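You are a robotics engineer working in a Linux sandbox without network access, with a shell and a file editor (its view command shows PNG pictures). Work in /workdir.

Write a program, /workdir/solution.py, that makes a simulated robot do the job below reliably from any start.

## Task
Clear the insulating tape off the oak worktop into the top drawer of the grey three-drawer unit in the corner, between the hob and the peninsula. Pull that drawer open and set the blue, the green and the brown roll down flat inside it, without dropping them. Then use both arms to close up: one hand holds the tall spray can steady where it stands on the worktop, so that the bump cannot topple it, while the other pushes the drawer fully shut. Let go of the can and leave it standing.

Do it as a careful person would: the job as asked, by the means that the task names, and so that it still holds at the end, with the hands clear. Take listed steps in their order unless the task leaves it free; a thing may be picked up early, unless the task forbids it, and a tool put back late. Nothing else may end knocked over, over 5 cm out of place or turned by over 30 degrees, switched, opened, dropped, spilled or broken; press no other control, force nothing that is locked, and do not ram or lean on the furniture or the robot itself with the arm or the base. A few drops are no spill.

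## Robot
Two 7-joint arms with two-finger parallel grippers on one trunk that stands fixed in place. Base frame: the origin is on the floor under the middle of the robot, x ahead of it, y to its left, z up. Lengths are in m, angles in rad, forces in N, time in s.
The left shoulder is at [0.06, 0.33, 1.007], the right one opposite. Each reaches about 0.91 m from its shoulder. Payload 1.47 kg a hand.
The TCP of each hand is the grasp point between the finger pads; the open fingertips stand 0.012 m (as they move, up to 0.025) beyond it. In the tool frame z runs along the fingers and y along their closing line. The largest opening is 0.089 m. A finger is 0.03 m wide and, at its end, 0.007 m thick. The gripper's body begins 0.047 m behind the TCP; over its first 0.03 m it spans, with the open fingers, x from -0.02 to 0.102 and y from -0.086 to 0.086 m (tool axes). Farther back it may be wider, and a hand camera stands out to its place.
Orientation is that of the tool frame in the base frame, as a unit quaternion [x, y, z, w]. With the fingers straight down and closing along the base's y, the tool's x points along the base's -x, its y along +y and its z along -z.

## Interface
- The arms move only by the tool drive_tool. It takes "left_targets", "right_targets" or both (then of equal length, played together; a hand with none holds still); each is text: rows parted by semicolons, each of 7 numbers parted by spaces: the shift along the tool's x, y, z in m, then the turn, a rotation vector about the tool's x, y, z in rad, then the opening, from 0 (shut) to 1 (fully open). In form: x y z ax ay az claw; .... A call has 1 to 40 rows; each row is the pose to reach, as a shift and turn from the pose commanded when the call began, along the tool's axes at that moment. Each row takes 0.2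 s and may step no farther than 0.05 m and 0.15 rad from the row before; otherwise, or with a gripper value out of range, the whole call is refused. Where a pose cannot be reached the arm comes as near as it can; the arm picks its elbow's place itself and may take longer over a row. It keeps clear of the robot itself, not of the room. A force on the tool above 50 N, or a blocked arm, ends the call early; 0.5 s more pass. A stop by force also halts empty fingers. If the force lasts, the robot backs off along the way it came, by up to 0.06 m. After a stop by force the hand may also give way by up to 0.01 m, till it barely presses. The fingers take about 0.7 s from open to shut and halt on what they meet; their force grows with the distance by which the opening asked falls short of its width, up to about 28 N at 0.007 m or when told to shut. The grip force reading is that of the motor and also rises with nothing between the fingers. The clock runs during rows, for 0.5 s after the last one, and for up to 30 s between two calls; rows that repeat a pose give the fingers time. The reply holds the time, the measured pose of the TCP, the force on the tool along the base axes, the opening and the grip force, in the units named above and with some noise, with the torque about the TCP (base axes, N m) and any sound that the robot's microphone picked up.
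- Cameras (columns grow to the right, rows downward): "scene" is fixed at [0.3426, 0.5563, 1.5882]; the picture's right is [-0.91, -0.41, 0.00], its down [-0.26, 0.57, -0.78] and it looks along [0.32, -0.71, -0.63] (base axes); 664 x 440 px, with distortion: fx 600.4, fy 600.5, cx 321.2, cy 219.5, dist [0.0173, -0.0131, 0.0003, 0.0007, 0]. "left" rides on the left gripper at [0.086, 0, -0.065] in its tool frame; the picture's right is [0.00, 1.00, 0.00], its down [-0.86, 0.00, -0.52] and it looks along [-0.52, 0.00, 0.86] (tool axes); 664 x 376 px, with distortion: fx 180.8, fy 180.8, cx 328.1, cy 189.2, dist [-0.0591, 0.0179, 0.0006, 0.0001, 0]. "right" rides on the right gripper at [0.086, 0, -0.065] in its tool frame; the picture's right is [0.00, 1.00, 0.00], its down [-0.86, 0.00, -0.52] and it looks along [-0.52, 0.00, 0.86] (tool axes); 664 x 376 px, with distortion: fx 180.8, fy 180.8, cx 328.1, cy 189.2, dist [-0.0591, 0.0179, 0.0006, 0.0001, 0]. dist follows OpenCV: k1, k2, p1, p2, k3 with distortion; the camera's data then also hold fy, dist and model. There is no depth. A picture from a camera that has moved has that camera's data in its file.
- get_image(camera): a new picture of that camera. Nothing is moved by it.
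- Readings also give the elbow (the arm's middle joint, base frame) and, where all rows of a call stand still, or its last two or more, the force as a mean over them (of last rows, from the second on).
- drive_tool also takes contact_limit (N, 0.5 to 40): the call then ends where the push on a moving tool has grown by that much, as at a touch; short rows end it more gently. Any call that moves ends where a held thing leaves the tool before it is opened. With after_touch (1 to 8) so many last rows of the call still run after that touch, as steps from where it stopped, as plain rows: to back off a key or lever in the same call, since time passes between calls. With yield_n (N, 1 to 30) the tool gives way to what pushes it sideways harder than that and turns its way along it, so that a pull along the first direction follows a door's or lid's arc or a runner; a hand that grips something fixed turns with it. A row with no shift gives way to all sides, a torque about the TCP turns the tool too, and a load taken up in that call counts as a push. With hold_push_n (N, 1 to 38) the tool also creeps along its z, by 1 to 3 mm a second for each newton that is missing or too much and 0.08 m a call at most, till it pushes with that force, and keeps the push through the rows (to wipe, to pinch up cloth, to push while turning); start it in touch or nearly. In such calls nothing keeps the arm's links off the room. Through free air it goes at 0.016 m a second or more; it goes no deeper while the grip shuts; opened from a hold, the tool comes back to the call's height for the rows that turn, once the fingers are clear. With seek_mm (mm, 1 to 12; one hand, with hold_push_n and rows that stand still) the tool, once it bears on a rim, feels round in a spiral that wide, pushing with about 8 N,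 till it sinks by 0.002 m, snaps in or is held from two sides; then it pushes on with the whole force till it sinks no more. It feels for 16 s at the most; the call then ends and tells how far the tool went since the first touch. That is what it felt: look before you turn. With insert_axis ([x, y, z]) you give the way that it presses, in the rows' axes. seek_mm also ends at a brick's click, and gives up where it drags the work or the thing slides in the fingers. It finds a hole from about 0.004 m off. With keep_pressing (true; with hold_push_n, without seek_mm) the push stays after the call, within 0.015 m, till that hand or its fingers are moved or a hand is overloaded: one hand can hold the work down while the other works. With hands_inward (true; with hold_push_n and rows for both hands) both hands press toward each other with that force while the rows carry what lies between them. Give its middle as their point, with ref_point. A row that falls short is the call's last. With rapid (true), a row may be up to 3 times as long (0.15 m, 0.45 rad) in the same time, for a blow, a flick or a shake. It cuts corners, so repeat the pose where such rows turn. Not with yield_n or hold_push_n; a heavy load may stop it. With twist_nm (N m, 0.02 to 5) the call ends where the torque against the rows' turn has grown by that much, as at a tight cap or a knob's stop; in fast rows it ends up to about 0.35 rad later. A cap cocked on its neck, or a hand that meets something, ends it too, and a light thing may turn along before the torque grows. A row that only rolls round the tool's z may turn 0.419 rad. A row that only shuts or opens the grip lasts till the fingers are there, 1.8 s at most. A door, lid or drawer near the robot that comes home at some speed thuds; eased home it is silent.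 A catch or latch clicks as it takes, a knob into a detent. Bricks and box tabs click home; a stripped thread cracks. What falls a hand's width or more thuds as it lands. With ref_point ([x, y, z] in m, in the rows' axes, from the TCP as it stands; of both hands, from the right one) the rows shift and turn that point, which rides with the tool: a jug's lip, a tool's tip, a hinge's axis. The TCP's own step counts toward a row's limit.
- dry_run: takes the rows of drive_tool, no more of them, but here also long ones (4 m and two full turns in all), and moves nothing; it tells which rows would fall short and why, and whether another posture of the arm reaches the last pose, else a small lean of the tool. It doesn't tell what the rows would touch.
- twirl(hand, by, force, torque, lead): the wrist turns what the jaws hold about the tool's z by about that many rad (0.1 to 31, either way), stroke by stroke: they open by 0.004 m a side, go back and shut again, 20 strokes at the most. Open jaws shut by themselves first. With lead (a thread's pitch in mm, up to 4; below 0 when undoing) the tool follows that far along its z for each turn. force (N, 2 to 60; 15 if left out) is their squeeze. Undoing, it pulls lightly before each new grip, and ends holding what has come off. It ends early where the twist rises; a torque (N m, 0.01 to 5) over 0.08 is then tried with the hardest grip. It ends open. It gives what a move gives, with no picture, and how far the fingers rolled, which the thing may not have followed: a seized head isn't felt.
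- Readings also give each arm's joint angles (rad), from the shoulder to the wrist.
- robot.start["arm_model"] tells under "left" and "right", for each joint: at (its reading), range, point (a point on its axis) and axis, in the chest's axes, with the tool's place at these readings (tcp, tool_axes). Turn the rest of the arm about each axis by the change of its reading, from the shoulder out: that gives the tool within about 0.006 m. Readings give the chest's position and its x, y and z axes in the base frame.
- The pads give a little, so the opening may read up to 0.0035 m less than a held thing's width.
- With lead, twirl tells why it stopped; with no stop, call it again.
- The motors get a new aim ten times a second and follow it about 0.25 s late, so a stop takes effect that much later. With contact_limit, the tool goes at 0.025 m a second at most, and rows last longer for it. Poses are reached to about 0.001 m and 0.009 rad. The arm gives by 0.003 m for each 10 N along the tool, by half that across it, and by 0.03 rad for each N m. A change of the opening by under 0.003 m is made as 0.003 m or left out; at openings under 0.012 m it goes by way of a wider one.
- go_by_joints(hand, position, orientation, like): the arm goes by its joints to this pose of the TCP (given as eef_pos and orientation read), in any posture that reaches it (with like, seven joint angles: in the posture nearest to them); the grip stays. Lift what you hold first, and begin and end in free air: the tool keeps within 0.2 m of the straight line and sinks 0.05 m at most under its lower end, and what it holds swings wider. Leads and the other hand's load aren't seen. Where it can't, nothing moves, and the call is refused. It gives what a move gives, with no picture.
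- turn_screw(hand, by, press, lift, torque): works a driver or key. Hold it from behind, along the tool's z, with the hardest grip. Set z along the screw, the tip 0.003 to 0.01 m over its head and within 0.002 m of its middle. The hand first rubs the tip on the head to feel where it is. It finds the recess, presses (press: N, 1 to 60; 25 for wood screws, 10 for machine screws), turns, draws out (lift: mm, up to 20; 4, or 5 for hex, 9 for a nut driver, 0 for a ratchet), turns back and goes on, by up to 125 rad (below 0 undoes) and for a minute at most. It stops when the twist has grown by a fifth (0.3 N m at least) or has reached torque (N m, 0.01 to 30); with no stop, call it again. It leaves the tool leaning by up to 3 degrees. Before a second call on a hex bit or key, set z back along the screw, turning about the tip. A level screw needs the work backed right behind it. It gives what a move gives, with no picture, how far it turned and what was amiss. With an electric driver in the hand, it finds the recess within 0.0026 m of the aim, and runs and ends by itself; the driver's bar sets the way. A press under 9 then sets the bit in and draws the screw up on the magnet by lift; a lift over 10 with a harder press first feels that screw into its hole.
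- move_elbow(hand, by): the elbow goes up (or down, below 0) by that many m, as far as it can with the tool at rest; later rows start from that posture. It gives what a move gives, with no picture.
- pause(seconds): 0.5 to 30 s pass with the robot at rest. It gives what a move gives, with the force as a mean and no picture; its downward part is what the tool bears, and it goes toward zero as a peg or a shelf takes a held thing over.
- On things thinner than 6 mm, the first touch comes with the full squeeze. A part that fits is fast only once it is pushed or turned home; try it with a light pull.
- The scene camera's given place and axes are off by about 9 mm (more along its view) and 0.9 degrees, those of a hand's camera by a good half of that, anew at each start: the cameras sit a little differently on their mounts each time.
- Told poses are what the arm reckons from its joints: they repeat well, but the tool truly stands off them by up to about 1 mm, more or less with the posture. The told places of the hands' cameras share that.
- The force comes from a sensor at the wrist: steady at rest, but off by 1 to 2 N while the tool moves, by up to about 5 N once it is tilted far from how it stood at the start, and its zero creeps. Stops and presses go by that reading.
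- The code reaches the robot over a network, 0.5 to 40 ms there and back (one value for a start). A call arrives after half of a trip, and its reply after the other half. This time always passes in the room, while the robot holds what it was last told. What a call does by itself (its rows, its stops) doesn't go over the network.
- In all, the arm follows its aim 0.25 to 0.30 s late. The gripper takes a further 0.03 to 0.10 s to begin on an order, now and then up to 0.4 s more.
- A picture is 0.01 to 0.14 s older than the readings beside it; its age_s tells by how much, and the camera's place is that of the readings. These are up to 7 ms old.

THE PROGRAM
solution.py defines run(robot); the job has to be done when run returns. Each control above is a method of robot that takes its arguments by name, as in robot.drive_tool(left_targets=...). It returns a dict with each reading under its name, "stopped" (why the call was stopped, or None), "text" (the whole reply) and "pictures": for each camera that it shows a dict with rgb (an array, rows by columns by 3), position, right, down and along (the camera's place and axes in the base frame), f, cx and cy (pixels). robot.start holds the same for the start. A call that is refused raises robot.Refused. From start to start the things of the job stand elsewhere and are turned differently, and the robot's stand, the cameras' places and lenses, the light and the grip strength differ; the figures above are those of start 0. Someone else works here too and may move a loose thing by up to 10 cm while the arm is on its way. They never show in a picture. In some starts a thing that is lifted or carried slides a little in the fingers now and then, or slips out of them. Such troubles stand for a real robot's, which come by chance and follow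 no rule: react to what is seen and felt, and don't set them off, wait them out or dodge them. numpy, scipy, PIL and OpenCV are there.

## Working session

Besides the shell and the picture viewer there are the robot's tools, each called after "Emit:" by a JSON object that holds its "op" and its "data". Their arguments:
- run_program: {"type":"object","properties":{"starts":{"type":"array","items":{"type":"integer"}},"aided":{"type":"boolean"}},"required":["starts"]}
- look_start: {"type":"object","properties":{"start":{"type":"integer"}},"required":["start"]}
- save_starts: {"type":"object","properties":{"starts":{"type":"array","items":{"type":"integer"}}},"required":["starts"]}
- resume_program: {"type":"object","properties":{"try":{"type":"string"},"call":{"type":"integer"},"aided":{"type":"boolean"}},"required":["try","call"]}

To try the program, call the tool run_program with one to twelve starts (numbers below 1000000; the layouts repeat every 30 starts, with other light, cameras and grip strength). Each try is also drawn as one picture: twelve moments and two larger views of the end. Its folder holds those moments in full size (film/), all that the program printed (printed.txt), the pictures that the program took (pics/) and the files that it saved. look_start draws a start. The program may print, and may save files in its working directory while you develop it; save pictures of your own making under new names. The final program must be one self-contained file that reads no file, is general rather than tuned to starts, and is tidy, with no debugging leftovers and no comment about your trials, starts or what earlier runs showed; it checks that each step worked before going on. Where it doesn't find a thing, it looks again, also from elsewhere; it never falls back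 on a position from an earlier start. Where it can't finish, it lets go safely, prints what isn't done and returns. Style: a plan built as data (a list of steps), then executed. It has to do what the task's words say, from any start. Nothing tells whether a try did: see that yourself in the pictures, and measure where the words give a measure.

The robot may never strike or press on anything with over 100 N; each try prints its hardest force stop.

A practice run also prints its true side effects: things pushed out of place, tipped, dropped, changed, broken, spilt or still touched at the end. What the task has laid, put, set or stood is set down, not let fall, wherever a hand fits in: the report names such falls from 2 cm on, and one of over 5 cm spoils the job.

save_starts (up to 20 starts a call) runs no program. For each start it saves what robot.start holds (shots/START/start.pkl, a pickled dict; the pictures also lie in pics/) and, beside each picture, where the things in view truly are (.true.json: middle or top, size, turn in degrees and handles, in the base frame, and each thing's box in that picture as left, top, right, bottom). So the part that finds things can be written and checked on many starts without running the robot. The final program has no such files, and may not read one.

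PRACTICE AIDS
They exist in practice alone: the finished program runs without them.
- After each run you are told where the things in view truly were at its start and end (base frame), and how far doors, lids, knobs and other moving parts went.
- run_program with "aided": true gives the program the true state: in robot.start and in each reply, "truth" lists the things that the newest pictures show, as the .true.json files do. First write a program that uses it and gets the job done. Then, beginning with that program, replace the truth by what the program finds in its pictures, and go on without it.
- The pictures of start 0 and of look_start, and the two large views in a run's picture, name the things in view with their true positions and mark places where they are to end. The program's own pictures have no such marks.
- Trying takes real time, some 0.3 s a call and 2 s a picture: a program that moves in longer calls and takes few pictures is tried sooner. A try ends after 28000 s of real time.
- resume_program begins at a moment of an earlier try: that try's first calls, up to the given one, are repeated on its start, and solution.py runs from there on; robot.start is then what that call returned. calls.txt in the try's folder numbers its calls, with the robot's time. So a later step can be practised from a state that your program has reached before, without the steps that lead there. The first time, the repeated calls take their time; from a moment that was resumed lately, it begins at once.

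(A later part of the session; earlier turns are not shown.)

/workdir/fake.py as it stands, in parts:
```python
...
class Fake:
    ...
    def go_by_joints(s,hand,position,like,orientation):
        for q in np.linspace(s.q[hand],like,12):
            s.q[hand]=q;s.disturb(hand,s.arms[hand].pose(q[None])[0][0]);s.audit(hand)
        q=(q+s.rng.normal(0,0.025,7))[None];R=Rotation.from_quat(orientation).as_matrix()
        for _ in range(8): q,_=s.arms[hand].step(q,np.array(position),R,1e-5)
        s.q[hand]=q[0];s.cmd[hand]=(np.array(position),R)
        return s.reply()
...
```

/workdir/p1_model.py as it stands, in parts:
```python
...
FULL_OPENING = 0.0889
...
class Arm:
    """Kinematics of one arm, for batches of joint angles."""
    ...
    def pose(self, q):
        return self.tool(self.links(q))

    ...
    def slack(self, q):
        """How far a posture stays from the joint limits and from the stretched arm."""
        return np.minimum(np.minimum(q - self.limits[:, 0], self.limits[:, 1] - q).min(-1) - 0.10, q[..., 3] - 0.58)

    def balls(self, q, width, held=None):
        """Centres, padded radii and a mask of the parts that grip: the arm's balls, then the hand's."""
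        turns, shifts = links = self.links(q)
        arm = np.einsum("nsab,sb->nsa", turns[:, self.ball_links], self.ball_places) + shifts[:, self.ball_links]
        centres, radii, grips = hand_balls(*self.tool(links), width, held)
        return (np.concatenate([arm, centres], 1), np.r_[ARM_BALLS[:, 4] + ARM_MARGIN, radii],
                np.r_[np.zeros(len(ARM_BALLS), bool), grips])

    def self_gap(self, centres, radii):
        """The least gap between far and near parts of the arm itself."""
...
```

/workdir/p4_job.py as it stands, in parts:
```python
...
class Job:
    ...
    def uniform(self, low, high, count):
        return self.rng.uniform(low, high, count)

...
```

```bash
cd /workdir && (cat p1_model.py; cat <<'E'


def run(robot):
    import pickle
    arm = Arm(robot.start, "left"); rng = np.random.default_rng(1)
    q = np.array(robot.start["left_joint angles"]); log = []
    def fine(qs):
        c, r, g = arm.balls(qs, FULL_OPENING); c = c[:, 8:]
        return (c[..., 2].min(1) > 0.98) & (c[..., 0].max(1) < 0.55) & (c[..., 0].min(1) > -0.25) & (c[..., 1].min(1) > 0.12) & (arm.self_gap(*arm.balls(qs, FULL_OPENING)[:2]) > 0.03) & (arm.slack(qs) > 0)
    while len(log) < 700:
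        t = rng.uniform((-1.5, -1.0, -1.5, 0.8, -2.8, -1.3, -2.8), (1.0, 1.0, 1.5, 2.8, 2.8, 2.6, 2.8), (400, 7))
        t = t[fine(t)]
        for goal in t:
            path = np.linspace(q, goal, int(np.abs(goal - q).max() / 0.45) + 2)[1:]
            if fine(np.linspace(q, goal, 20)[3:]).all(): break
        for like in path:
            p, R = arm.pose(like[None])
            try:
                r = robot.go_by_joints(hand="left", position=p[0].tolist(), like=like.tolist(), orientation=Rotation.from_matrix(R[0]).as_quat().tolist())
            except robot.Refused as e:
                log.append((q, like, None)); break
            now = np.array(r["left_joint angles"]); log.append((q, like, now)); q = now
            if np.abs(now - like).max() > 0.5: break
    pickle.dump((log, {k: v for k, v in robot.start.items() if k != "pictures"}), open("walk.pkl", "wb"))
E
) > solution.py
```

```text
(no output)
```

Emit:
{"op": "run_program", "data": {"starts": [117], "aided": true}}

```text
start 117: the program ran to its end; ended at 959 s after 701 calls; force stops 0; side effects: none; picture: runs/020_start117/film.png
truly, at the start (base frame, m): upper corner drawer middle [0.811, -0.21, 0.756], slid to 0.0 (shut 0.0, open 0.42); blue insulating tape middle [0.837, 0.0, 0.919], turned 180.0 degrees; green insulating tape middle [0.845, -0.11, 0.919], turned -46.0 degrees; brown insulating tape middle [0.84, -0.231, 0.919], turned -51.0 degrees; spray can middle [0.765, 0.16, 0.999], turned -114.0 degrees; lid middle [0.765, 0.16, 1.083], turned -114.0 degrees
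truly, at the end (base frame, m): upper corner drawer middle [0.811, -0.21, 0.756], slid to 0.0 (shut 0.0, open 0.42); blue insulating tape middle [0.837, 0.0, 0.919], turned 180.0 degrees; green insulating tape middle [0.845, -0.11, 0.919], turned -46.0 degrees; brown insulating tape middle [0.84, -0.231, 0.919], turned -51.0 degrees; spray can middle [0.765, 0.16, 0.999], turned -114.0 degrees
truly, parts that move: upper corner drawer slides from 0 (shut) to 420 (open) mm: 0 at the start, 0 to 0 on the way, 0 at the end; hob zone four key slides from 0 (shut) to 2 (open) mm: -0 at the start, -0 to -0 on the way, -0 at the end; hob zone three key slides from 0 (shut) to 2 (open) mm: -0 at the start, -0 to -0 on the way, -0 at the end; hob zone two key slides from 0 (shut) to 2 (open) mm: -0 at the start, -0 to -0 on the way, -0 at the end; hob zone one key slides from 0 (shut) to 2 (open) mm: -0 at the start, -0 to -0 on the way, -0 at the end
```

```bash
cd /workdir && cat mk.sh && ./mk.sh vision && wc -l p1_model.py p2_motion.py p3_vision.py p4_job.py dbg.py solution.py && ls runs
```

```text
#!/bin/bash
# mk.sh truth|vision : debug build
(cat p1_model.py dbg.py p2_motion.py p3_$1.py; echo 'RECORD(Eyes)'; cat p4_job.py) > solution.py; python -c "import solution"
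   305 p1_model.py
   268 p2_motion.py
   485 p3_vision.py
   609 p4_job.py
    35 dbg.py
  1703 solution.py
  3405 total
003_start0
004_start1
004_start14
004_start22
005_start28
006_start28
007_start0
008_start1
008_start10
008_start13
008_start22
008_start4
008_start8
009_start11
009_start12
009_start14
009_start15
009_start19
009_start20
009_start21
009_start25
009_start3
009_start6
009_start7
009_start9
010_start32
010_start35
010_start36
010_start40
010_start46
010_start47
010_start52
010_start53
010_start54
010_start56
011_start32
012_start0
012_start32
013_start60
013_start61
013_start62
013_start63
014_start64
014_start65
014_start66
014_start67
014_start68
014_start69
014_start70
014_start71
014_start72
014_start73
014_start74
014_start75
015_start76
015_start77
015_start78
015_start79
015_start80
015_start81
015_start82
016_start111
016_start83
016_start84
016_start85
016_start86
016_start87
016_start88
016_start89
017_start90
017_start91
017_start92
017_start95
018_start100
018_start101
018_start107
018_start110
018_start112
018_start117
018_start125
018_start130
018_start131
018_start137
018_start140
018_start142
019_start117
020_start117
```

```bash
cd /workdir && cat p1_model.py && cat p2_motion.py
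```

```text
"""Clear three rolls of insulating tape into the corner drawer and shut it, steadying the spray can.

Every motion is first rehearsed on a model of the arm and the room; every place comes from the
cameras or from touch. Places on the counter are given as (in, left, up) from the knob of the
shut drawer: "in" points at the wall, "left" along the worktop toward the hob.
"""
from collections import namedtuple

import cv2
import numpy as np
from scipy import optimize
from scipy.sparse.csgraph import dijkstra
from scipy.spatial.transform import Rotation

HANDS = ("left", "right")
OTHER = {"left": "right", "right": "left"}
CAMERAS = (*HANDS, "scene")
ROLLS = ("blue", "green", "brown")
TITLES = {"can": "spray can", **{name: name + " roll" for name in ROLLS}}
UP = np.array([0.0, 0.0, 1.0])
FULL_OPENING = 0.0889
HAND_CAMERA = np.array([0.086, 0.0, -0.065])

# Sizes of the furniture and the things, in metres.
WORKTOP_TOP, WORKTOP_UNDERSIDE, WORKTOP_EDGE, WORKTOP_DEPTH = 0.910, 0.870, 0.008, 0.60
PENINSULA_EDGE, HOB_EDGE = -0.32, 0.41
KNOB_HEIGHT, KNOB_RADIUS = 0.779, 0.016
PANEL_FACE, PANEL_BACK, PANEL_TOP, PANEL_HALF_WIDTH = 0.029, 0.052, 0.868, 0.272
DRAWER_FLOOR, DRAWER_RIM, DRAWER_FRONT, DRAWER_HALF_WIDTH = 0.728, 0.826, 0.062, 0.222
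ROLL_RADIUS, ROLL_HOLE, ROLL_HEIGHT = 0.031, 0.0165, 0.019
CAN_RADIUS, CAN_HEIGHT, CAN_LID = 0.0325, 0.199, 0.147

# Boxes (name, low corner, high corner) in counter coordinates; the drawer's ride with it.
FIXED_BOXES = [
    ("worktop", (WORKTOP_EDGE, -1.0, WORKTOP_UNDERSIDE), (0.7, 2.0, WORKTOP_TOP)),
    ("hob", (0.05, HOB_EDGE, WORKTOP_UNDERSIDE), (0.56, 1.0, WORKTOP_TOP + 0.012)),
    ("peninsula", (-2.0, -1.2, 0.0), (0.7, PENINSULA_EDGE + 0.005, WORKTOP_TOP)),
    ("peninsula knobs", (-0.75, -1.2, 0.74), (-0.35, PENINSULA_EDGE + 0.025, 0.84)),
    ("left cupboards", (PANEL_FACE, 0.25, 0.0), (0.7, 2.0, WORKTOP_UNDERSIDE)),
    ("left knobs", (-0.01, 0.48, 0.0), (0.7, 2.0, 0.83)),
    ("corner post", (PANEL_FACE, -0.4, 0.0), (0.7, -0.25, WORKTOP_UNDERSIDE)),
    ("lower drawers", (PANEL_FACE, -0.3, 0.0), (0.7, 0.3, 0.69)),
    ("lower knobs", (-0.01, -0.02, 0.0), (0.7, 0.02, 0.63)),
    ("wall", (WORKTOP_DEPTH, -2.0, 0.0), (1.0, 2.0, 3.0)),
    ("wall cupboards", (0.26, -1.0, 1.345), (1.0, 2.0, 3.0)),
]
UNSEEN_CAN = ("unseen can", (WORKTOP_EDGE, -1.0, WORKTOP_TOP), (0.7, 2.0, WORKTOP_TOP + CAN_HEIGHT))
DRAWER_BOXES = [
    ("knob", (-0.008, -KNOB_RADIUS, KNOB_HEIGHT - KNOB_RADIUS),
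     (PANEL_FACE, KNOB_RADIUS, KNOB_HEIGHT + KNOB_RADIUS)),
    ("panel", (PANEL_FACE, -PANEL_HALF_WIDTH, 0.69), (PANEL_BACK, PANEL_HALF_WIDTH, PANEL_TOP)),
    ("front wall", (PANEL_BACK - 0.006, -0.255, 0.70), (DRAWER_FRONT, 0.255, DRAWER_RIM)),
    ("left wall", (PANEL_BACK, DRAWER_HALF_WIDTH, 0.70), (0.52, 0.255, DRAWER_RIM)),
    ("right wall", (PANEL_BACK, -0.255, 0.70), (0.52, -DRAWER_HALF_WIDTH, DRAWER_RIM)),
    ("floor", (PANEL_BACK, -0.255, 0.69), (0.52, 0.255, DRAWER_FLOOR)),
]
# The robot's own stand, in the base frame.
PLATE_FRONT, PLATE_HALF_WIDTH = 0.162, 0.465
STAND_BOXES = [
    ("plate", (-0.14, -PLATE_HALF_WIDTH, 0.0), (PLATE_FRONT, PLATE_HALF_WIDTH, 0.742)),
    ("mast", (-0.14, -0.04, 0.0), (-0.06, 0.04, 2.0)),
]

# Balls (link, x, y, z, radius) that cover the upright right arm, from its shoulder.
ARM_BALLS = np.array([
    (0, 0, 0, -0.235, 0.066), (0, 0, 0, -0.15, 0.055), (0, 0, 0, -0.08, 0.058),
    (1, 0, 0.045, 0, 0.072), (1, 0, -0.045, 0, 0.072),
    (2, 0, 0.04, 0.09, 0.066), (2, 0, -0.04, 0.09, 0.066), (2, 0, 0, 0.16, 0.052),
    (3, 0.02, 0, 0.23, 0.054), (3, 0.0525, 0.015, 0.293, 0.060), (3, 0.0525, -0.055, 0.293, 0.064),
    (4, 0.015, -0.065, 0.335, 0.056), (4, -0.025, -0.06, 0.37, 0.055), (4, -0.025, 0, 0.37, 0.052),
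    (4, -0.025, 0, 0.42, 0.047), (4, -0.025, 0, 0.46, 0.047),
    (5, -0.025, -0.01, 0.50, 0.046), (5, -0.025, -0.04, 0.535, 0.043), (5, -0.025, -0.053, 0.57, 0.041),
    (5, -0.025, -0.053, 0.60, 0.041), (5, -0.025, -0.048, 0.6355, 0.045),
    (6, -0.025, -0.015, 0.6355, 0.043), (6, -0.025, 0.015, 0.6355, 0.045), (6, -0.06, 0.005, 0.63, 0.047),
    (6, -0.101, 0, 0.625, 0.047), (6, -0.101, 0, 0.665, 0.043), (6, -0.101, 0, 0.70, 0.043),
    (6, -0.06, 0, 0.672, 0.036), (7, -0.101, 0.044, 0.72, 0.020),
])
# Balls (x, y, z, radius) in the tool frame that cover the gripper's body and its camera.
PALM_BALLS = np.array(
    [(0, y, -0.066, 0.022) for y in (-0.032, -0.011, 0.011, 0.032)]
    + [(x, y, -0.056, 0.011) for x in (-0.011, 0.011) for y in (-0.042, 0.042)]
    + [(0, y, -0.09, 0.030) for y in (-0.023, 0, 0.023)]
    + [(0, -0.012, -0.12, 0.038), (0, 0.012, -0.12, 0.038), (0, 0, -0.15, 0.042)]
    + [(-0.054, y, z, 0.009) for y in (-0.009, 0.009) for z in (-0.087, -0.115)]
    + [(-0.045, 0, -0.101, 0.018), (0.088, 0, -0.072, 0.025), (0.06, 0, -0.095, 0.014)])
ARM_MARGIN, PALM_MARGIN, FINGER_MARGIN = 0.010, 0.004, 0.002
AMPLE = 0.03  # room beyond the margins that counts as plenty

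# A straight move of the tool; p, R, width and out (the drawer's travel) hold one entry per
# candidate. touch names what the fingers, and the roll held at this tool-frame pose, may touch.
Leg = namedtuple("Leg", "p R width touch out held", defaults=((), None, None))
# An upright cylinder in the base frame, and the distance to keep from it.
Post = namedtuple("Post", "xy radius bottom top margin")


class Trouble(Exception):
    """A step could not be done."""


def attitude(heading, tilt, roll=0.0):
    """Tool axes for fingers that lean from straight down toward a heading; roll 0 has the camera on top."""
    angles = np.stack(np.broadcast_arrays(heading, np.pi - np.asarray(tilt), np.pi + np.asarray(roll)), -1)
    return Rotation.from_euler("ZYZ", angles).as_matrix()


def level(heading):
    """The level unit vector of a heading."""
    return np.stack([np.cos(heading), np.sin(heading), np.zeros_like(heading)], -1)


def about_up(angle):
    """The turn about the vertical by an angle."""
    return Rotation.from_rotvec(np.asarray(angle)[..., None] * UP).as_matrix()


def length(vectors):
    return np.linalg.norm(vectors, axis=-1)


def turn_between(R0, R1):
    """The rotation vector, in base axes, that takes R0 to R1."""
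    return Rotation.from_matrix(R1 @ np.swapaxes(R0, -1, -2)).as_rotvec()


def fingertip(width):
    """How far the fingertips stand beyond the TCP at an opening."""
    return np.sqrt(0.055 ** 2 - (np.asarray(width) / 2 - 0.009) ** 2) - 0.030


def tip_reach(width, R, direction):
    """How far the foremost corner of a fingertip lies from the TCP along a direction."""
    along = direction @ R
    return (0.015 * np.abs(along[..., 0]) + (np.asarray(width) / 2 + 0.007) * np.abs(along[..., 1])
            + fingertip(width) * along[..., 2])


def finger_balls(width):
    """Balls (x, y, z, radius) that cover both fingers, one set per opening."""
    half, tip = width / 2, fingertip(width)
    knuckle = 0.041 + 0.74 * half
    one = [(x, half + 0.0035, tip - 0.0035, 0.004) for x in (-0.0115, 0, 0.0115)]
    one += [(x, half + 0.005, tip - 0.016, 0.007) for x in (-0.009, 0.009)]
    one += [(x, half + 0.007, tip - 0.031, 0.009) for x in (-0.007, 0.007)]
    one += [(0, half + 0.008, tip - 0.047, 0.014), (0, (half + knuckle) / 2 + 0.004, tip - 0.062, 0.013),
            (0, knuckle, -0.040 - 0.78 * half, 0.013), (0, knuckle / 2 + 0.022, -0.064 - 0.48 * half, 0.011)]
    balls = np.stack([np.stack(np.broadcast_arrays(*ball), -1) for ball in one], -2)
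    return np.concatenate([balls, balls * (1, -1, 1, 1)], -2)


def hand_balls(p, R, width, held=None):
    """Centres, padded radii and a mask of the parts that grip, for a batch of tool poses."""
    count = len(p)
    parts = [np.broadcast_to(PALM_BALLS + (0, 0, 0, PALM_MARGIN), (count,) + PALM_BALLS.shape)]
    fingers = finger_balls(np.broadcast_to(width, count).astype(float)) + (0, 0, 0, FINGER_MARGIN)
    parts.append(fingers)
    if held is not None:
        middle, axes = held
        rim = middle + (ROLL_RADIUS - 0.009) * level(np.arange(12) * np.pi / 6) @ axes.T
        parts.append(np.broadcast_to(np.c_[rim, np.full(12, 0.0095 + FINGER_MARGIN)], (count, 12, 4)))
    balls = np.concatenate(parts, 1)
    centres = p[:, None] + balls[..., :3] @ np.swapaxes(R, 1, 2)
    return centres, balls[0, :, 3], np.arange(balls.shape[1]) >= len(PALM_BALLS)


def ball_gap(centres, radii, others, other_radii):
    """The least gap between two sets of balls, for each entry of a batch."""
    a, b = centres.astype(np.float32), others.astype(np.float32)
    square = (a * a).sum(-1)[..., None] + (b * b).sum(-1)[..., None, :] - 2 * a @ np.swapaxes(b, -1, -2)
    gaps = np.sqrt(np.maximum(square, 0)) - (radii[:, None] + other_radii).astype(np.float32)
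    return gaps.min((-1, -2))


class Arm:
    """Kinematics of one arm, for batches of joint angles."""

    def __init__(self, start, hand):
        model = start["arm_model"][hand]
        chest, origin = np.array(start["chest axes"]).T, np.array(start["chest position"])
        self.limits = np.array(model["range"])
        self.side = 1.0 if hand == "left" else -1.0
        self.set_axes(np.array(model["point"]) @ chest.T + origin, np.array(model["axis"]) @ chest.T)
        self.tool_p = chest @ model["tcp"] + origin
        self.tool_R = Rotation.from_matrix(chest @ np.array(model["tool_axes"]).T).as_matrix()
        # Restate the model for the upright arm, so that joint readings can be used as they are.
        upright = self.links(-np.array([model["at"]]))
        tool_p, tool_R = self.tool(upright)
        points, axes = self.joints(upright)
        self.tool_p, self.tool_R = tool_p[0], tool_R[0]
        self.set_axes(points[0], axes[0])
        self.shoulder = self.points[0]
        self.ball_links = ARM_BALLS[:, 0].astype(int)
        self.ball_places = self.shoulder + ARM_BALLS[:, 1:4] * (1, -self.side, 1)

    def set_axes(self, points, axes):
        self.points, self.axes = points, axes / length(axes)[:, None]
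        self.cross = np.cross(np.eye(3), self.axes[:, None])

    def links(self, q):
        """The turn and shift of each link, from the base to the hand."""
        sin, cos = np.sin(q)[..., None, None], np.cos(q)[..., None, None]
        own = np.eye(3) + sin * self.cross + (1 - cos) * (self.cross @ self.cross)
        own_shift = self.points[..., None] - own @ self.points[..., None]
        turns, shifts = [np.broadcast_to(np.eye(3), (len(q), 3, 3))], [np.zeros((len(q), 3, 1))]
        for joint in range(7):
            shifts.append(shifts[-1] + turns[-1] @ own_shift[:, joint])
            turns.append(turns[-1] @ own[:, joint])
        return np.stack(turns, 1), np.stack(shifts, 1)[..., 0]

    def tool(self, links):
        turns, shifts = links
        return turns[:, 7] @ self.tool_p + shifts[:, 7], turns[:, 7] @ self.tool_R

    def joints(self, links):
        turns, shifts = links[0][:, :7], links[1][:, :7]
        return np.einsum("njab,jb->nja", turns, self.points) + shifts, np.einsum("njab,jb->nja", turns, self.axes)

    def pose(self, q):
        return self.tool(self.links(q))

    def step(self, q, p, R, damping):
        """One least joint move toward the poses, as the robot makes it, and the miss before that move."""
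        links = self.links(q)
        (now_p, now_R), (points, axes) = self.tool(links), self.joints(links)
        jacobian = np.concatenate([np.cross(axes, now_p[:, None] - points), 0.3 * axes], -1)
        miss = np.concatenate([p - now_p, 0.3 * turn_between(now_R, R)], -1)
        pull = np.linalg.solve(np.swapaxes(jacobian, 1, 2) @ jacobian + damping * np.eye(6), miss[..., None])
        move = (jacobian @ pull)[..., 0]
        return q + move / np.maximum(1, np.abs(move).max(1, keepdims=True) / 0.5), length(miss)

    def solve(self, p, R, rng):
        """A random elbow-up posture for each pose, and whether it reaches that pose."""
        low, high = (-1.0, -0.7, -1.3, 0.8, -2.8, -1.0, -2.8), (1.0, 1.2, 1.3, 2.6, 2.8, 2.0, 2.8)
        q = rng.uniform(low, high, (len(p), 7))
        q[:, 0] -= self.side * np.arctan2(p[:, 1] - self.shoulder[1], p[:, 0] - self.shoulder[0])
        for damping in np.geomspace(1e-2, 1e-5, 30):
            q, miss = self.step(q, p, R, damping)
            q = (q + np.pi) % (2 * np.pi) - np.pi
            q[:, 3] = np.clip(np.abs(q[:, 3]), 0.5, 3.1)
        return q, (miss < 5e-4) & (self.slack(q) > 0)

    def slack(self, q):
        """How far a posture stays from the joint limits and from the stretched arm."""
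        return np.minimum(np.minimum(q - self.limits[:, 0], self.limits[:, 1] - q).min(-1) - 0.10, q[..., 3] - 0.58)

    def balls(self, q, width, held=None):
        """Centres, padded radii and a mask of the parts that grip: the arm's balls, then the hand's."""
        turns, shifts = links = self.links(q)
        arm = np.einsum("nsab,sb->nsa", turns[:, self.ball_links], self.ball_places) + shifts[:, self.ball_links]
        centres, radii, grips = hand_balls(*self.tool(links), width, held)
        return (np.concatenate([arm, centres], 1), np.r_[ARM_BALLS[:, 4] + ARM_MARGIN, radii],
                np.r_[np.zeros(len(ARM_BALLS), bool), grips])

    def self_gap(self, centres, radii):
        """The least gap between far and near parts of the arm itself."""
        link = np.r_[self.ball_links, np.full(len(radii) - len(ARM_BALLS), 8)]
        pairs = ((link >= 6, link <= 2, 0.0), ((link == 4) | (link == 5), link <= 1, 0.015),
                 (link == 8, (link == 3) | (link == 4), 0.0))
        return np.min([ball_gap(centres[:, a], radii[a], centres[:, b], radii[b]) + spare
                       for a, b, spare in pairs], 0)


class Room:
    """Where the counter, its drawer and the loose things are believed to be."""

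    def __init__(self, origin, heading):
        self.place(origin, heading)
        self.out = 0.0   # how far the drawer stands out
        self.posts = {}  # loose things by name

    def place(self, origin, heading):
        self.origin, self.heading = np.array([origin[0], origin[1], 0.0]), heading
        self.axes = about_up(heading)
        self.inward = self.axes[:, 0]

    def point(self, inward, left, up):
        return self.origin + np.stack(np.broadcast_arrays(inward, left, up), -1) @ self.axes.T

    def local(self, p):
        return (p - self.origin) @ self.axes

    def gap(self, centres, radii, grips, touch=(), out=None):
        """The least gap between the balls and the room (at most AMPLE), for each entry of a batch."""
        out = np.broadcast_to(self.out if out is None else out, len(centres))
        local = self.local(centres)
        fixed = FIXED_BOXES if "can" in self.posts else FIXED_BOXES + [UNSEEN_CAN]
        least = np.full(len(centres), AMPLE)
        for points, boxes, posts in ((centres, STAND_BOXES, self.posts), (local, fixed, {}),
                                     (local + out[:, None, None] * (1, 0, 0), DRAWER_BOXES, {})):
            points = points.astype(np.float32)
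            low, high = points.min(0), points.max(0)
< truncated lines 291-297 >
...= ~grips
                    margin = 0.0
                if near.any():
                    beyond = np.maximum(0, np.maximum(a - points[:, near], points[:, near] - b))
                    aside = np.maximum(0, np.hypot(beyond[..., 0], beyond[..., 1]) - radius)
                    least = np.minimum(least, (np.hypot(aside, beyond[..., 2]) - radii[near]).min(1) - margin)
        return least


# A rehearsed motion: the posture it begins in, its legs, the posture it ends in, its cost and its sequel.
Option = namedtuple("Option", "hand q legs q_end cost then", defaults=(None,))
JOINT_SWEEP = np.array([0.8, 0.8, 0.5, 0.6, 0.3, 0.3, 0.12])  # about how far the arm moves per radian
FREE_AIR = 0.08   # the robot may choose a joint move's posture itself, so such moves keep this far from the room
LEAN_BACK = -0.75  # of the upper arm; beyond it the robot prefers postures of its own


def select(leg, index):
    """The leg of some candidates out of a batch."""
    def part(value, dims):
        return value[index] if np.ndim(value) > dims else value
    return leg._replace(p=part(leg.p, 1), R=part(leg.R, 2), width=part(leg.width, 0), out=part(leg.out, 0))


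def tightness(gap):
    """The cost of passing close to something."""
    return 2.0 * (1 - gap / AMPLE) ** 3


class Body:
    """The robot with its latest readings: rehearses motions on the model and makes them."""

    def __init__(self, robot):
        self.robot, self.state, self.room = robot, dict(robot.start), None
        self.arms = {hand: Arm(robot.start, hand) for hand in HANDS}
        self.aims = {hand: self.pose(hand) for hand in HANDS}
        self.openings = {hand: self.width(hand) for hand in HANDS}
        self.held = dict.fromkeys(HANDS)
        self.rng = np.random.default_rng(0)

    def q(self, hand):
        return np.array(self.state[hand + "_joint angles"])

    def pose(self, hand):
        return np.array(self.state[hand + "_eef_pos"]), Rotation.from_quat(self.state[hand + "_orientation"]).as_matrix()

    def width(self, hand):
        return float(np.clip(self.state[hand + "_opening"], 0, FULL_OPENING))

    def holds(self, hand, radius):
        """Whether the fingers, told to shut, stand on something round of this size."""
        return -0.008 < self.width(hand) - 2 * radius < 0.005

    def nearest_hands(self, place):
        return sorted(HANDS, key=lambda hand: length(self.arms[hand].shoulder[:2] - place[:2]))

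    def balls(self, hand):
        centres, radii, _ = self.arms[hand].balls(self.q(hand)[None], self.width(hand), self.held[hand])
        return centres[0], radii

    # Rehearsing

    def gap(self, hand, q, width, touch=(), out=None, held=None, pad=0.0):
        """The least gap to the room, the arm itself and the other arm, for a batch of postures."""
        centres, radii, grips = self.arms[hand].balls(q, width, held)
        least = self.arms[hand].self_gap(centres, radii)
        centres, radii, grips = centres[:, 5:], radii[5:], grips[5:]
        others, other_radii = self.balls(OTHER[hand])
        beyond = np.maximum(0, np.maximum(centres.min((0, 1)) - others, others - centres.max((0, 1))))
        near = length(beyond) < other_radii + radii.max() + AMPLE
        if near.any():
            least = np.minimum(least, ball_gap(centres, radii, others[near], other_radii[near]) - 0.01)
        return np.minimum(least, self.room.gap(centres, radii + pad, grips, touch, out))

    def rehearse(self, hand, q, legs, spare=0.0):
        """Follow the legs from each posture: the least gap on each leg (below 0 if it fails) and the end postures."""
        arm, q = self.arms[hand], q.copy()
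        gaps, out = np.full((len(q), len(legs)), -1.0), np.full(len(q), self.room.out)
        alive = np.arange(len(q))
        for number, leg in enumerate(legs):
            leg, now, track = select(leg, alive), q[alive], []
            p0, R0 = arm.pose(now)
            shift, turn = leg.p - p0, turn_between(R0, leg.R)
            count = int(max(length(shift).max() / 0.012, length(turn).max() / 0.06)) + 1
            shares, smooth = np.arange(1, count + 1) / count, np.ones(len(now), bool)
            for share in shares:
                p, R, before = p0 + share * shift, Rotation.from_rotvec(share * turn).as_matrix() @ R0, now
                for _ in range(2):
                    now, miss = arm.step(now, p, R, 1e-5)
                smooth &= (miss < 0.004) & (np.abs(now - before).max(1) < 0.25)
                smooth &= arm.slack(now) > np.minimum(0, arm.slack(q[alive]) - 0.02)
                track.append(now)
            out_end = out[alive] if leg.out is None else leg.out
            outs = out[alive] + shares[:, None] * (out_end - out[alive])
            q[alive], out[alive] = now, out_end
            widths = np.broadcast_to(leg.width, outs.shape)
            if smooth.any():
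                along = self.gap(hand, np.array(track)[:, smooth].reshape(-1, 7), widths[:, smooth].ravel(),
                                 leg.touch, outs[:, smooth].ravel(), leg.held)
                gaps[alive[smooth], number] = along.reshape(count, -1).min(0) + spare
            alive = alive[gaps[alive, number] >= 0]
            if not len(alive):
                break
        return gaps, q

    def can_follow(self, hand, legs):
        """Whether the legs can be followed from where the arm is, by what is known now."""
        return self.rehearse(hand, self.q(hand)[None], legs, spare=0.002)[0].min() >= 0

    def sift(self, hand, legs, cost):
        """The candidates whose corner poses are in reach and leave the hand clear, the best first."""
        index, cost, out = np.arange(len(cost)), np.array(cost, float), None
        for leg in legs:
            out = out if leg.out is None else leg.out
            leg = select(leg._replace(out=out), index)
            p, R = np.broadcast_to(leg.p, (len(index), 3)), np.broadcast_to(leg.R, (len(index), 3, 3))
            wrist = np.einsum("na,nab->nb", self.arms[hand].shoulder - p, R) + (0, 0, 0.247)
            gap = self.room.gap(*hand_balls(p, R, leg.width, leg.held), leg.touch, leg.out)
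            cost[index] += tightness(gap) / len(legs)
            index = index[(gap >= 0) & (np.hypot(np.hypot(wrist[:, 0], wrist[:, 1]) - 0.076, wrist[:, 2]) < 0.6465)]
            if not len(index):
                break
        return index[np.argsort(cost[index])]

    def options(self, hand, legs, cost, start=None, batch=300, batches=6):
        """Rehearse a batch of candidate motions and return those that work, the cheapest first.

        They begin in the posture start or, without one, in any posture at the first leg's pose.
        """
        arm, found = self.arms[hand], []
        order = self.sift(hand, legs, cost)
        if start is None and len(order):
            order = np.resize(order, max(len(order), 2 * batch))
        for first in range(0, min(len(order), batch * batches), batch):
            stride = max(1, len(order) // (batch * batches)) if first else 1
            index = order[first::stride][:batch]
            if start is None:
                entry = select(legs[0], index)
                q, reached = arm.solve(np.broadcast_to(entry.p, (len(index), 3)), entry.R, self.rng)
                q, index = q[reached], index[reached]
            else:
                q = np.tile(start, (len(index), 1))
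            if not len(index):
                continue
            gaps, q_end = self.rehearse(hand, q, [select(leg, index) for leg in legs])
            total = cost[index] + (tightness(gaps.min(1)) + tightness(gaps).mean(1)) / 2
            total += 0.25 * length((q - self.q(hand)) * JOINT_SWEEP) + 0.1 * length((q_end - q) * JOINT_SWEEP)
            total += 5 * np.maximum(0, LEAN_BACK - q[:, 1])
            total += 0.5 * (1 - np.minimum(0.3, np.minimum(arm.slack(q), arm.slack(q_end))) / 0.3) ** 2
            found += [Option(hand, q[k], [select(leg, index[k]) for leg in legs], q_end[k], total[k])
                      for k in np.flatnonzero(gaps.min(1) >= 0)]
            if len(found) >= 20:
                break
        return sorted(found, key=lambda option: option.cost)

    def way_out(self, hand, q, width, count=120):
        """The posture in free air, or nearest to that, which a straight move of the tool leads to from q."""
        arm = self.arms[hand]
        (p,), (R,) = arm.pose(q[None])
        away = self.rng.normal(0, 0.6, (count, 3)) + UP - self.rng.uniform(0, 1, (count, 1)) * R[:, 2]
        shift = away / length(away)[:, None] * self.rng.uniform(0.03, 0.25, (count, 1))
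        needed = min(0.008, self.gap(hand, q[None], width)[0] - 0.002)
        gaps, ends = self.rehearse(hand, np.tile(q, (count, 1)), [Leg(p + shift, R, width)], -needed)
        ends = np.r_[[q], ends[gaps[:, 0] >= 0]]
        crowding = np.maximum(0, 0.01 - self.gap(hand, ends, width, pad=FREE_AIR))
        return ends[np.argmin(10 * crowding + length(arm.pose(ends)[0] - p))]

    def route(self, hand, start, goal, width):
        """Postures between which the joints can run straight from the start to the goal, or None."""
        arm, ends = self.arms[hand], np.array([start, goal])

        def clear(a, b, pad):
            q = np.linspace(a, b, int(np.abs(b - a) @ JOINT_SWEEP / 0.025) + 2)
            away = np.abs(q[:, None] - ends) @ JOINT_SWEEP
            needed = np.minimum(0.008, (end_gaps - 0.002 + 0.05 * away).min(1))
            return (self.gap(hand, q, width, pad=pad) >= needed).all()

        for pad, spread in ((FREE_AIR - 0.02, 0.4), (0.03, 0.6), (0.01, 0.5), (0.0, 1.0)):
            end_gaps = self.gap(hand, ends, width, pad=pad)
            shares = np.clip(self.rng.uniform(-0.3, 1.3, (400, 1)), 0, 1)
            q = start + shares * (goal - start) + self.rng.normal(0, spread, (400, 7)) * self.rng.uniform(0.2, 1, (400, 1))
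            q = q[(arm.slack(q) > 0) & (q[:, 1] > LEAN_BACK)]
            q = np.r_[ends, q[self.gap(hand, q, width, pad=pad) > 0.025]]
            weights = length((q[:, None] - q) * np.maximum(JOINT_SWEEP, 0.3)) ** 1.1 + 0.15
            checked = set()
            for _ in range(250):
                before, path = dijkstra(weights, indices=0, return_predecessors=True)[1], [1]
                while before[path[-1]] >= 0:
                    path.append(before[path[-1]])
                if path[-1] != 0:
                    break
                for a, b in zip(path, path[1:]):
                    if (a, b) not in checked and not clear(q[a], q[b], pad):
                        weights[a, b] = weights[b, a] = np.inf
                        break
                    checked.add((a, b))
                else:
                    LOGF(f"route pad {pad} ends {end_gaps.round(3)} nodes {len(path)}")
                    return list(q[path[::-1]])
        return None

    # Moving

    def note(self, reply, hand, aim=None):
        """Keep the readings, and the pose that the hand is now told to hold."""
        self.state.update(reply)
        p, R = self.pose(hand)
        if aim is not None and not reply["stopped"] and length(aim[0] - p) < 0.004:
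            p, R = (p + aim[0]) / 2, Rotation.from_rotvec(turn_between(R, aim[1]) / 2).as_matrix() @ R
        self.aims[hand] = (p, R)
        DBG(self, reply, hand, aim)
        return not reply["stopped"]

    def drive(self, hand, steps, aim, **feel):
        opening = np.clip(self.openings[hand] / FULL_OPENING, 0, 1)
        rows = ";".join(" ".join(f"{value:.5f}" for value in (*step, opening)) for step in steps)
        reply = self.robot.drive_tool(**{hand + "_targets": rows}, **feel)
        return self.note(reply, hand, None if "yield_n" in feel else aim)

    def line(self, hand, p, R=None, speed=0.12, **feel):
        """Move straight to a pose, easing in and out. False if the move was stopped."""
        p0, R0 = self.aims[hand]
        R = R0 if R is None else R
        step = np.r_[p - p0, turn_between(R0, R)].reshape(2, 3) @ R0
        count = int(min(39, max(length(step[0]) / speed, length(step[1]) / 0.45) / 0.2)) + 1
        shares = np.arange(1, count + 1) / count
        if "contact_limit" not in feel:
            shares -= 0.07 * np.sin(2 * np.pi * shares)
        return self.drive(hand, shares[:, None] * step.ravel(), (p, R), **feel)

    def grip(self, hand, width, rows=1, **feel):
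        """Drive the fingers to an opening; returns the opening reached."""
        self.openings[hand] = width
        self.drive(hand, np.zeros((rows, 6)), self.aims[hand], **feel)
        return self.width(hand)

    def hop(self, hand, goal, depth=0):
        """Run the joints straight to a posture, in parts short enough to keep the tool near a line."""
        arm = self.arms[hand]
        q = np.linspace(self.q(hand), goal, 11)
        p, R = arm.pose(q)
        bow, sag = length(p - np.linspace(p[0], p[-1], 11)).max(), min(p[0, 2], p[-1, 2]) - p[:, 2].min()
        if depth < 4 and (bow > 0.08 or sag > 0.025 or np.abs(q[-1] - q[0]).max() > 1.6):
            return self.hop(hand, q[5], depth + 1) and self.hop(hand, goal, depth + 1)
        LOGF(f"hop {hand} like {np.round(goal, 3).tolist()} bow {bow:.3f} sag {sag:.3f} self {arm.self_gap(*arm.balls(q, self.width(hand))[:2]).min():.3f}")
        try:
            reply = self.robot.go_by_joints(hand=hand, position=p[-1].tolist(), like=goal.tolist(),
                                            orientation=Rotation.from_matrix(R[-1]).as_quat().tolist())
            arrived = self.note(reply, hand, (p[-1], R[-1]))
        except self.robot.Refused:
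            LOGF("hop refused")
            arrived = self.can_follow(hand, [Leg(p[-1], R[-1], self.width(hand))]) and self.line(hand, p[-1], R[-1])
        LOGF(f"HOP DEVIATED {np.abs(self.q(hand) - goal).max():.2f}" if np.abs(self.q(hand) - goal).max() > 0.3 else "hop fine")
        return arrived and np.abs(self.q(hand) - goal).max() < 0.4

    def stands_at(self, hand, q):
        """Whether the tool is where a posture has it."""
        ((p,), (R,)), (now_p, now_R) = self.arms[hand].pose(q[None]), self.pose(hand)
        return length(p - now_p) < 0.01 and length(turn_between(now_R, R)) < 0.1

    def slide(self, hand, q):
        """Move the tool straight to where a posture has it."""
        (p,), (R,) = self.arms[hand].pose(q[None])
        return self.stands_at(hand, q) or self.line(hand, p, R)

    def travel(self, hand, goal, width):
        """Take an empty hand to a posture and an opening: straight out into free air, by the joints, and straight in."""
        start = self.way_out(hand, self.q(hand), self.width(hand))
        path = self.route(hand, start, self.way_out(hand, goal, width), width)
        if path is None or not self.slide(hand, start):
            return False
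        if abs(width - self.width(hand)) > 0.003:
            self.grip(hand, width)
        if all(np.abs(q - self.q(hand)).max() < 0.02 or self.hop(hand, q) for q in path[1:]):
            self.slide(hand, goal)
        return self.stands_at(hand, goal)
```

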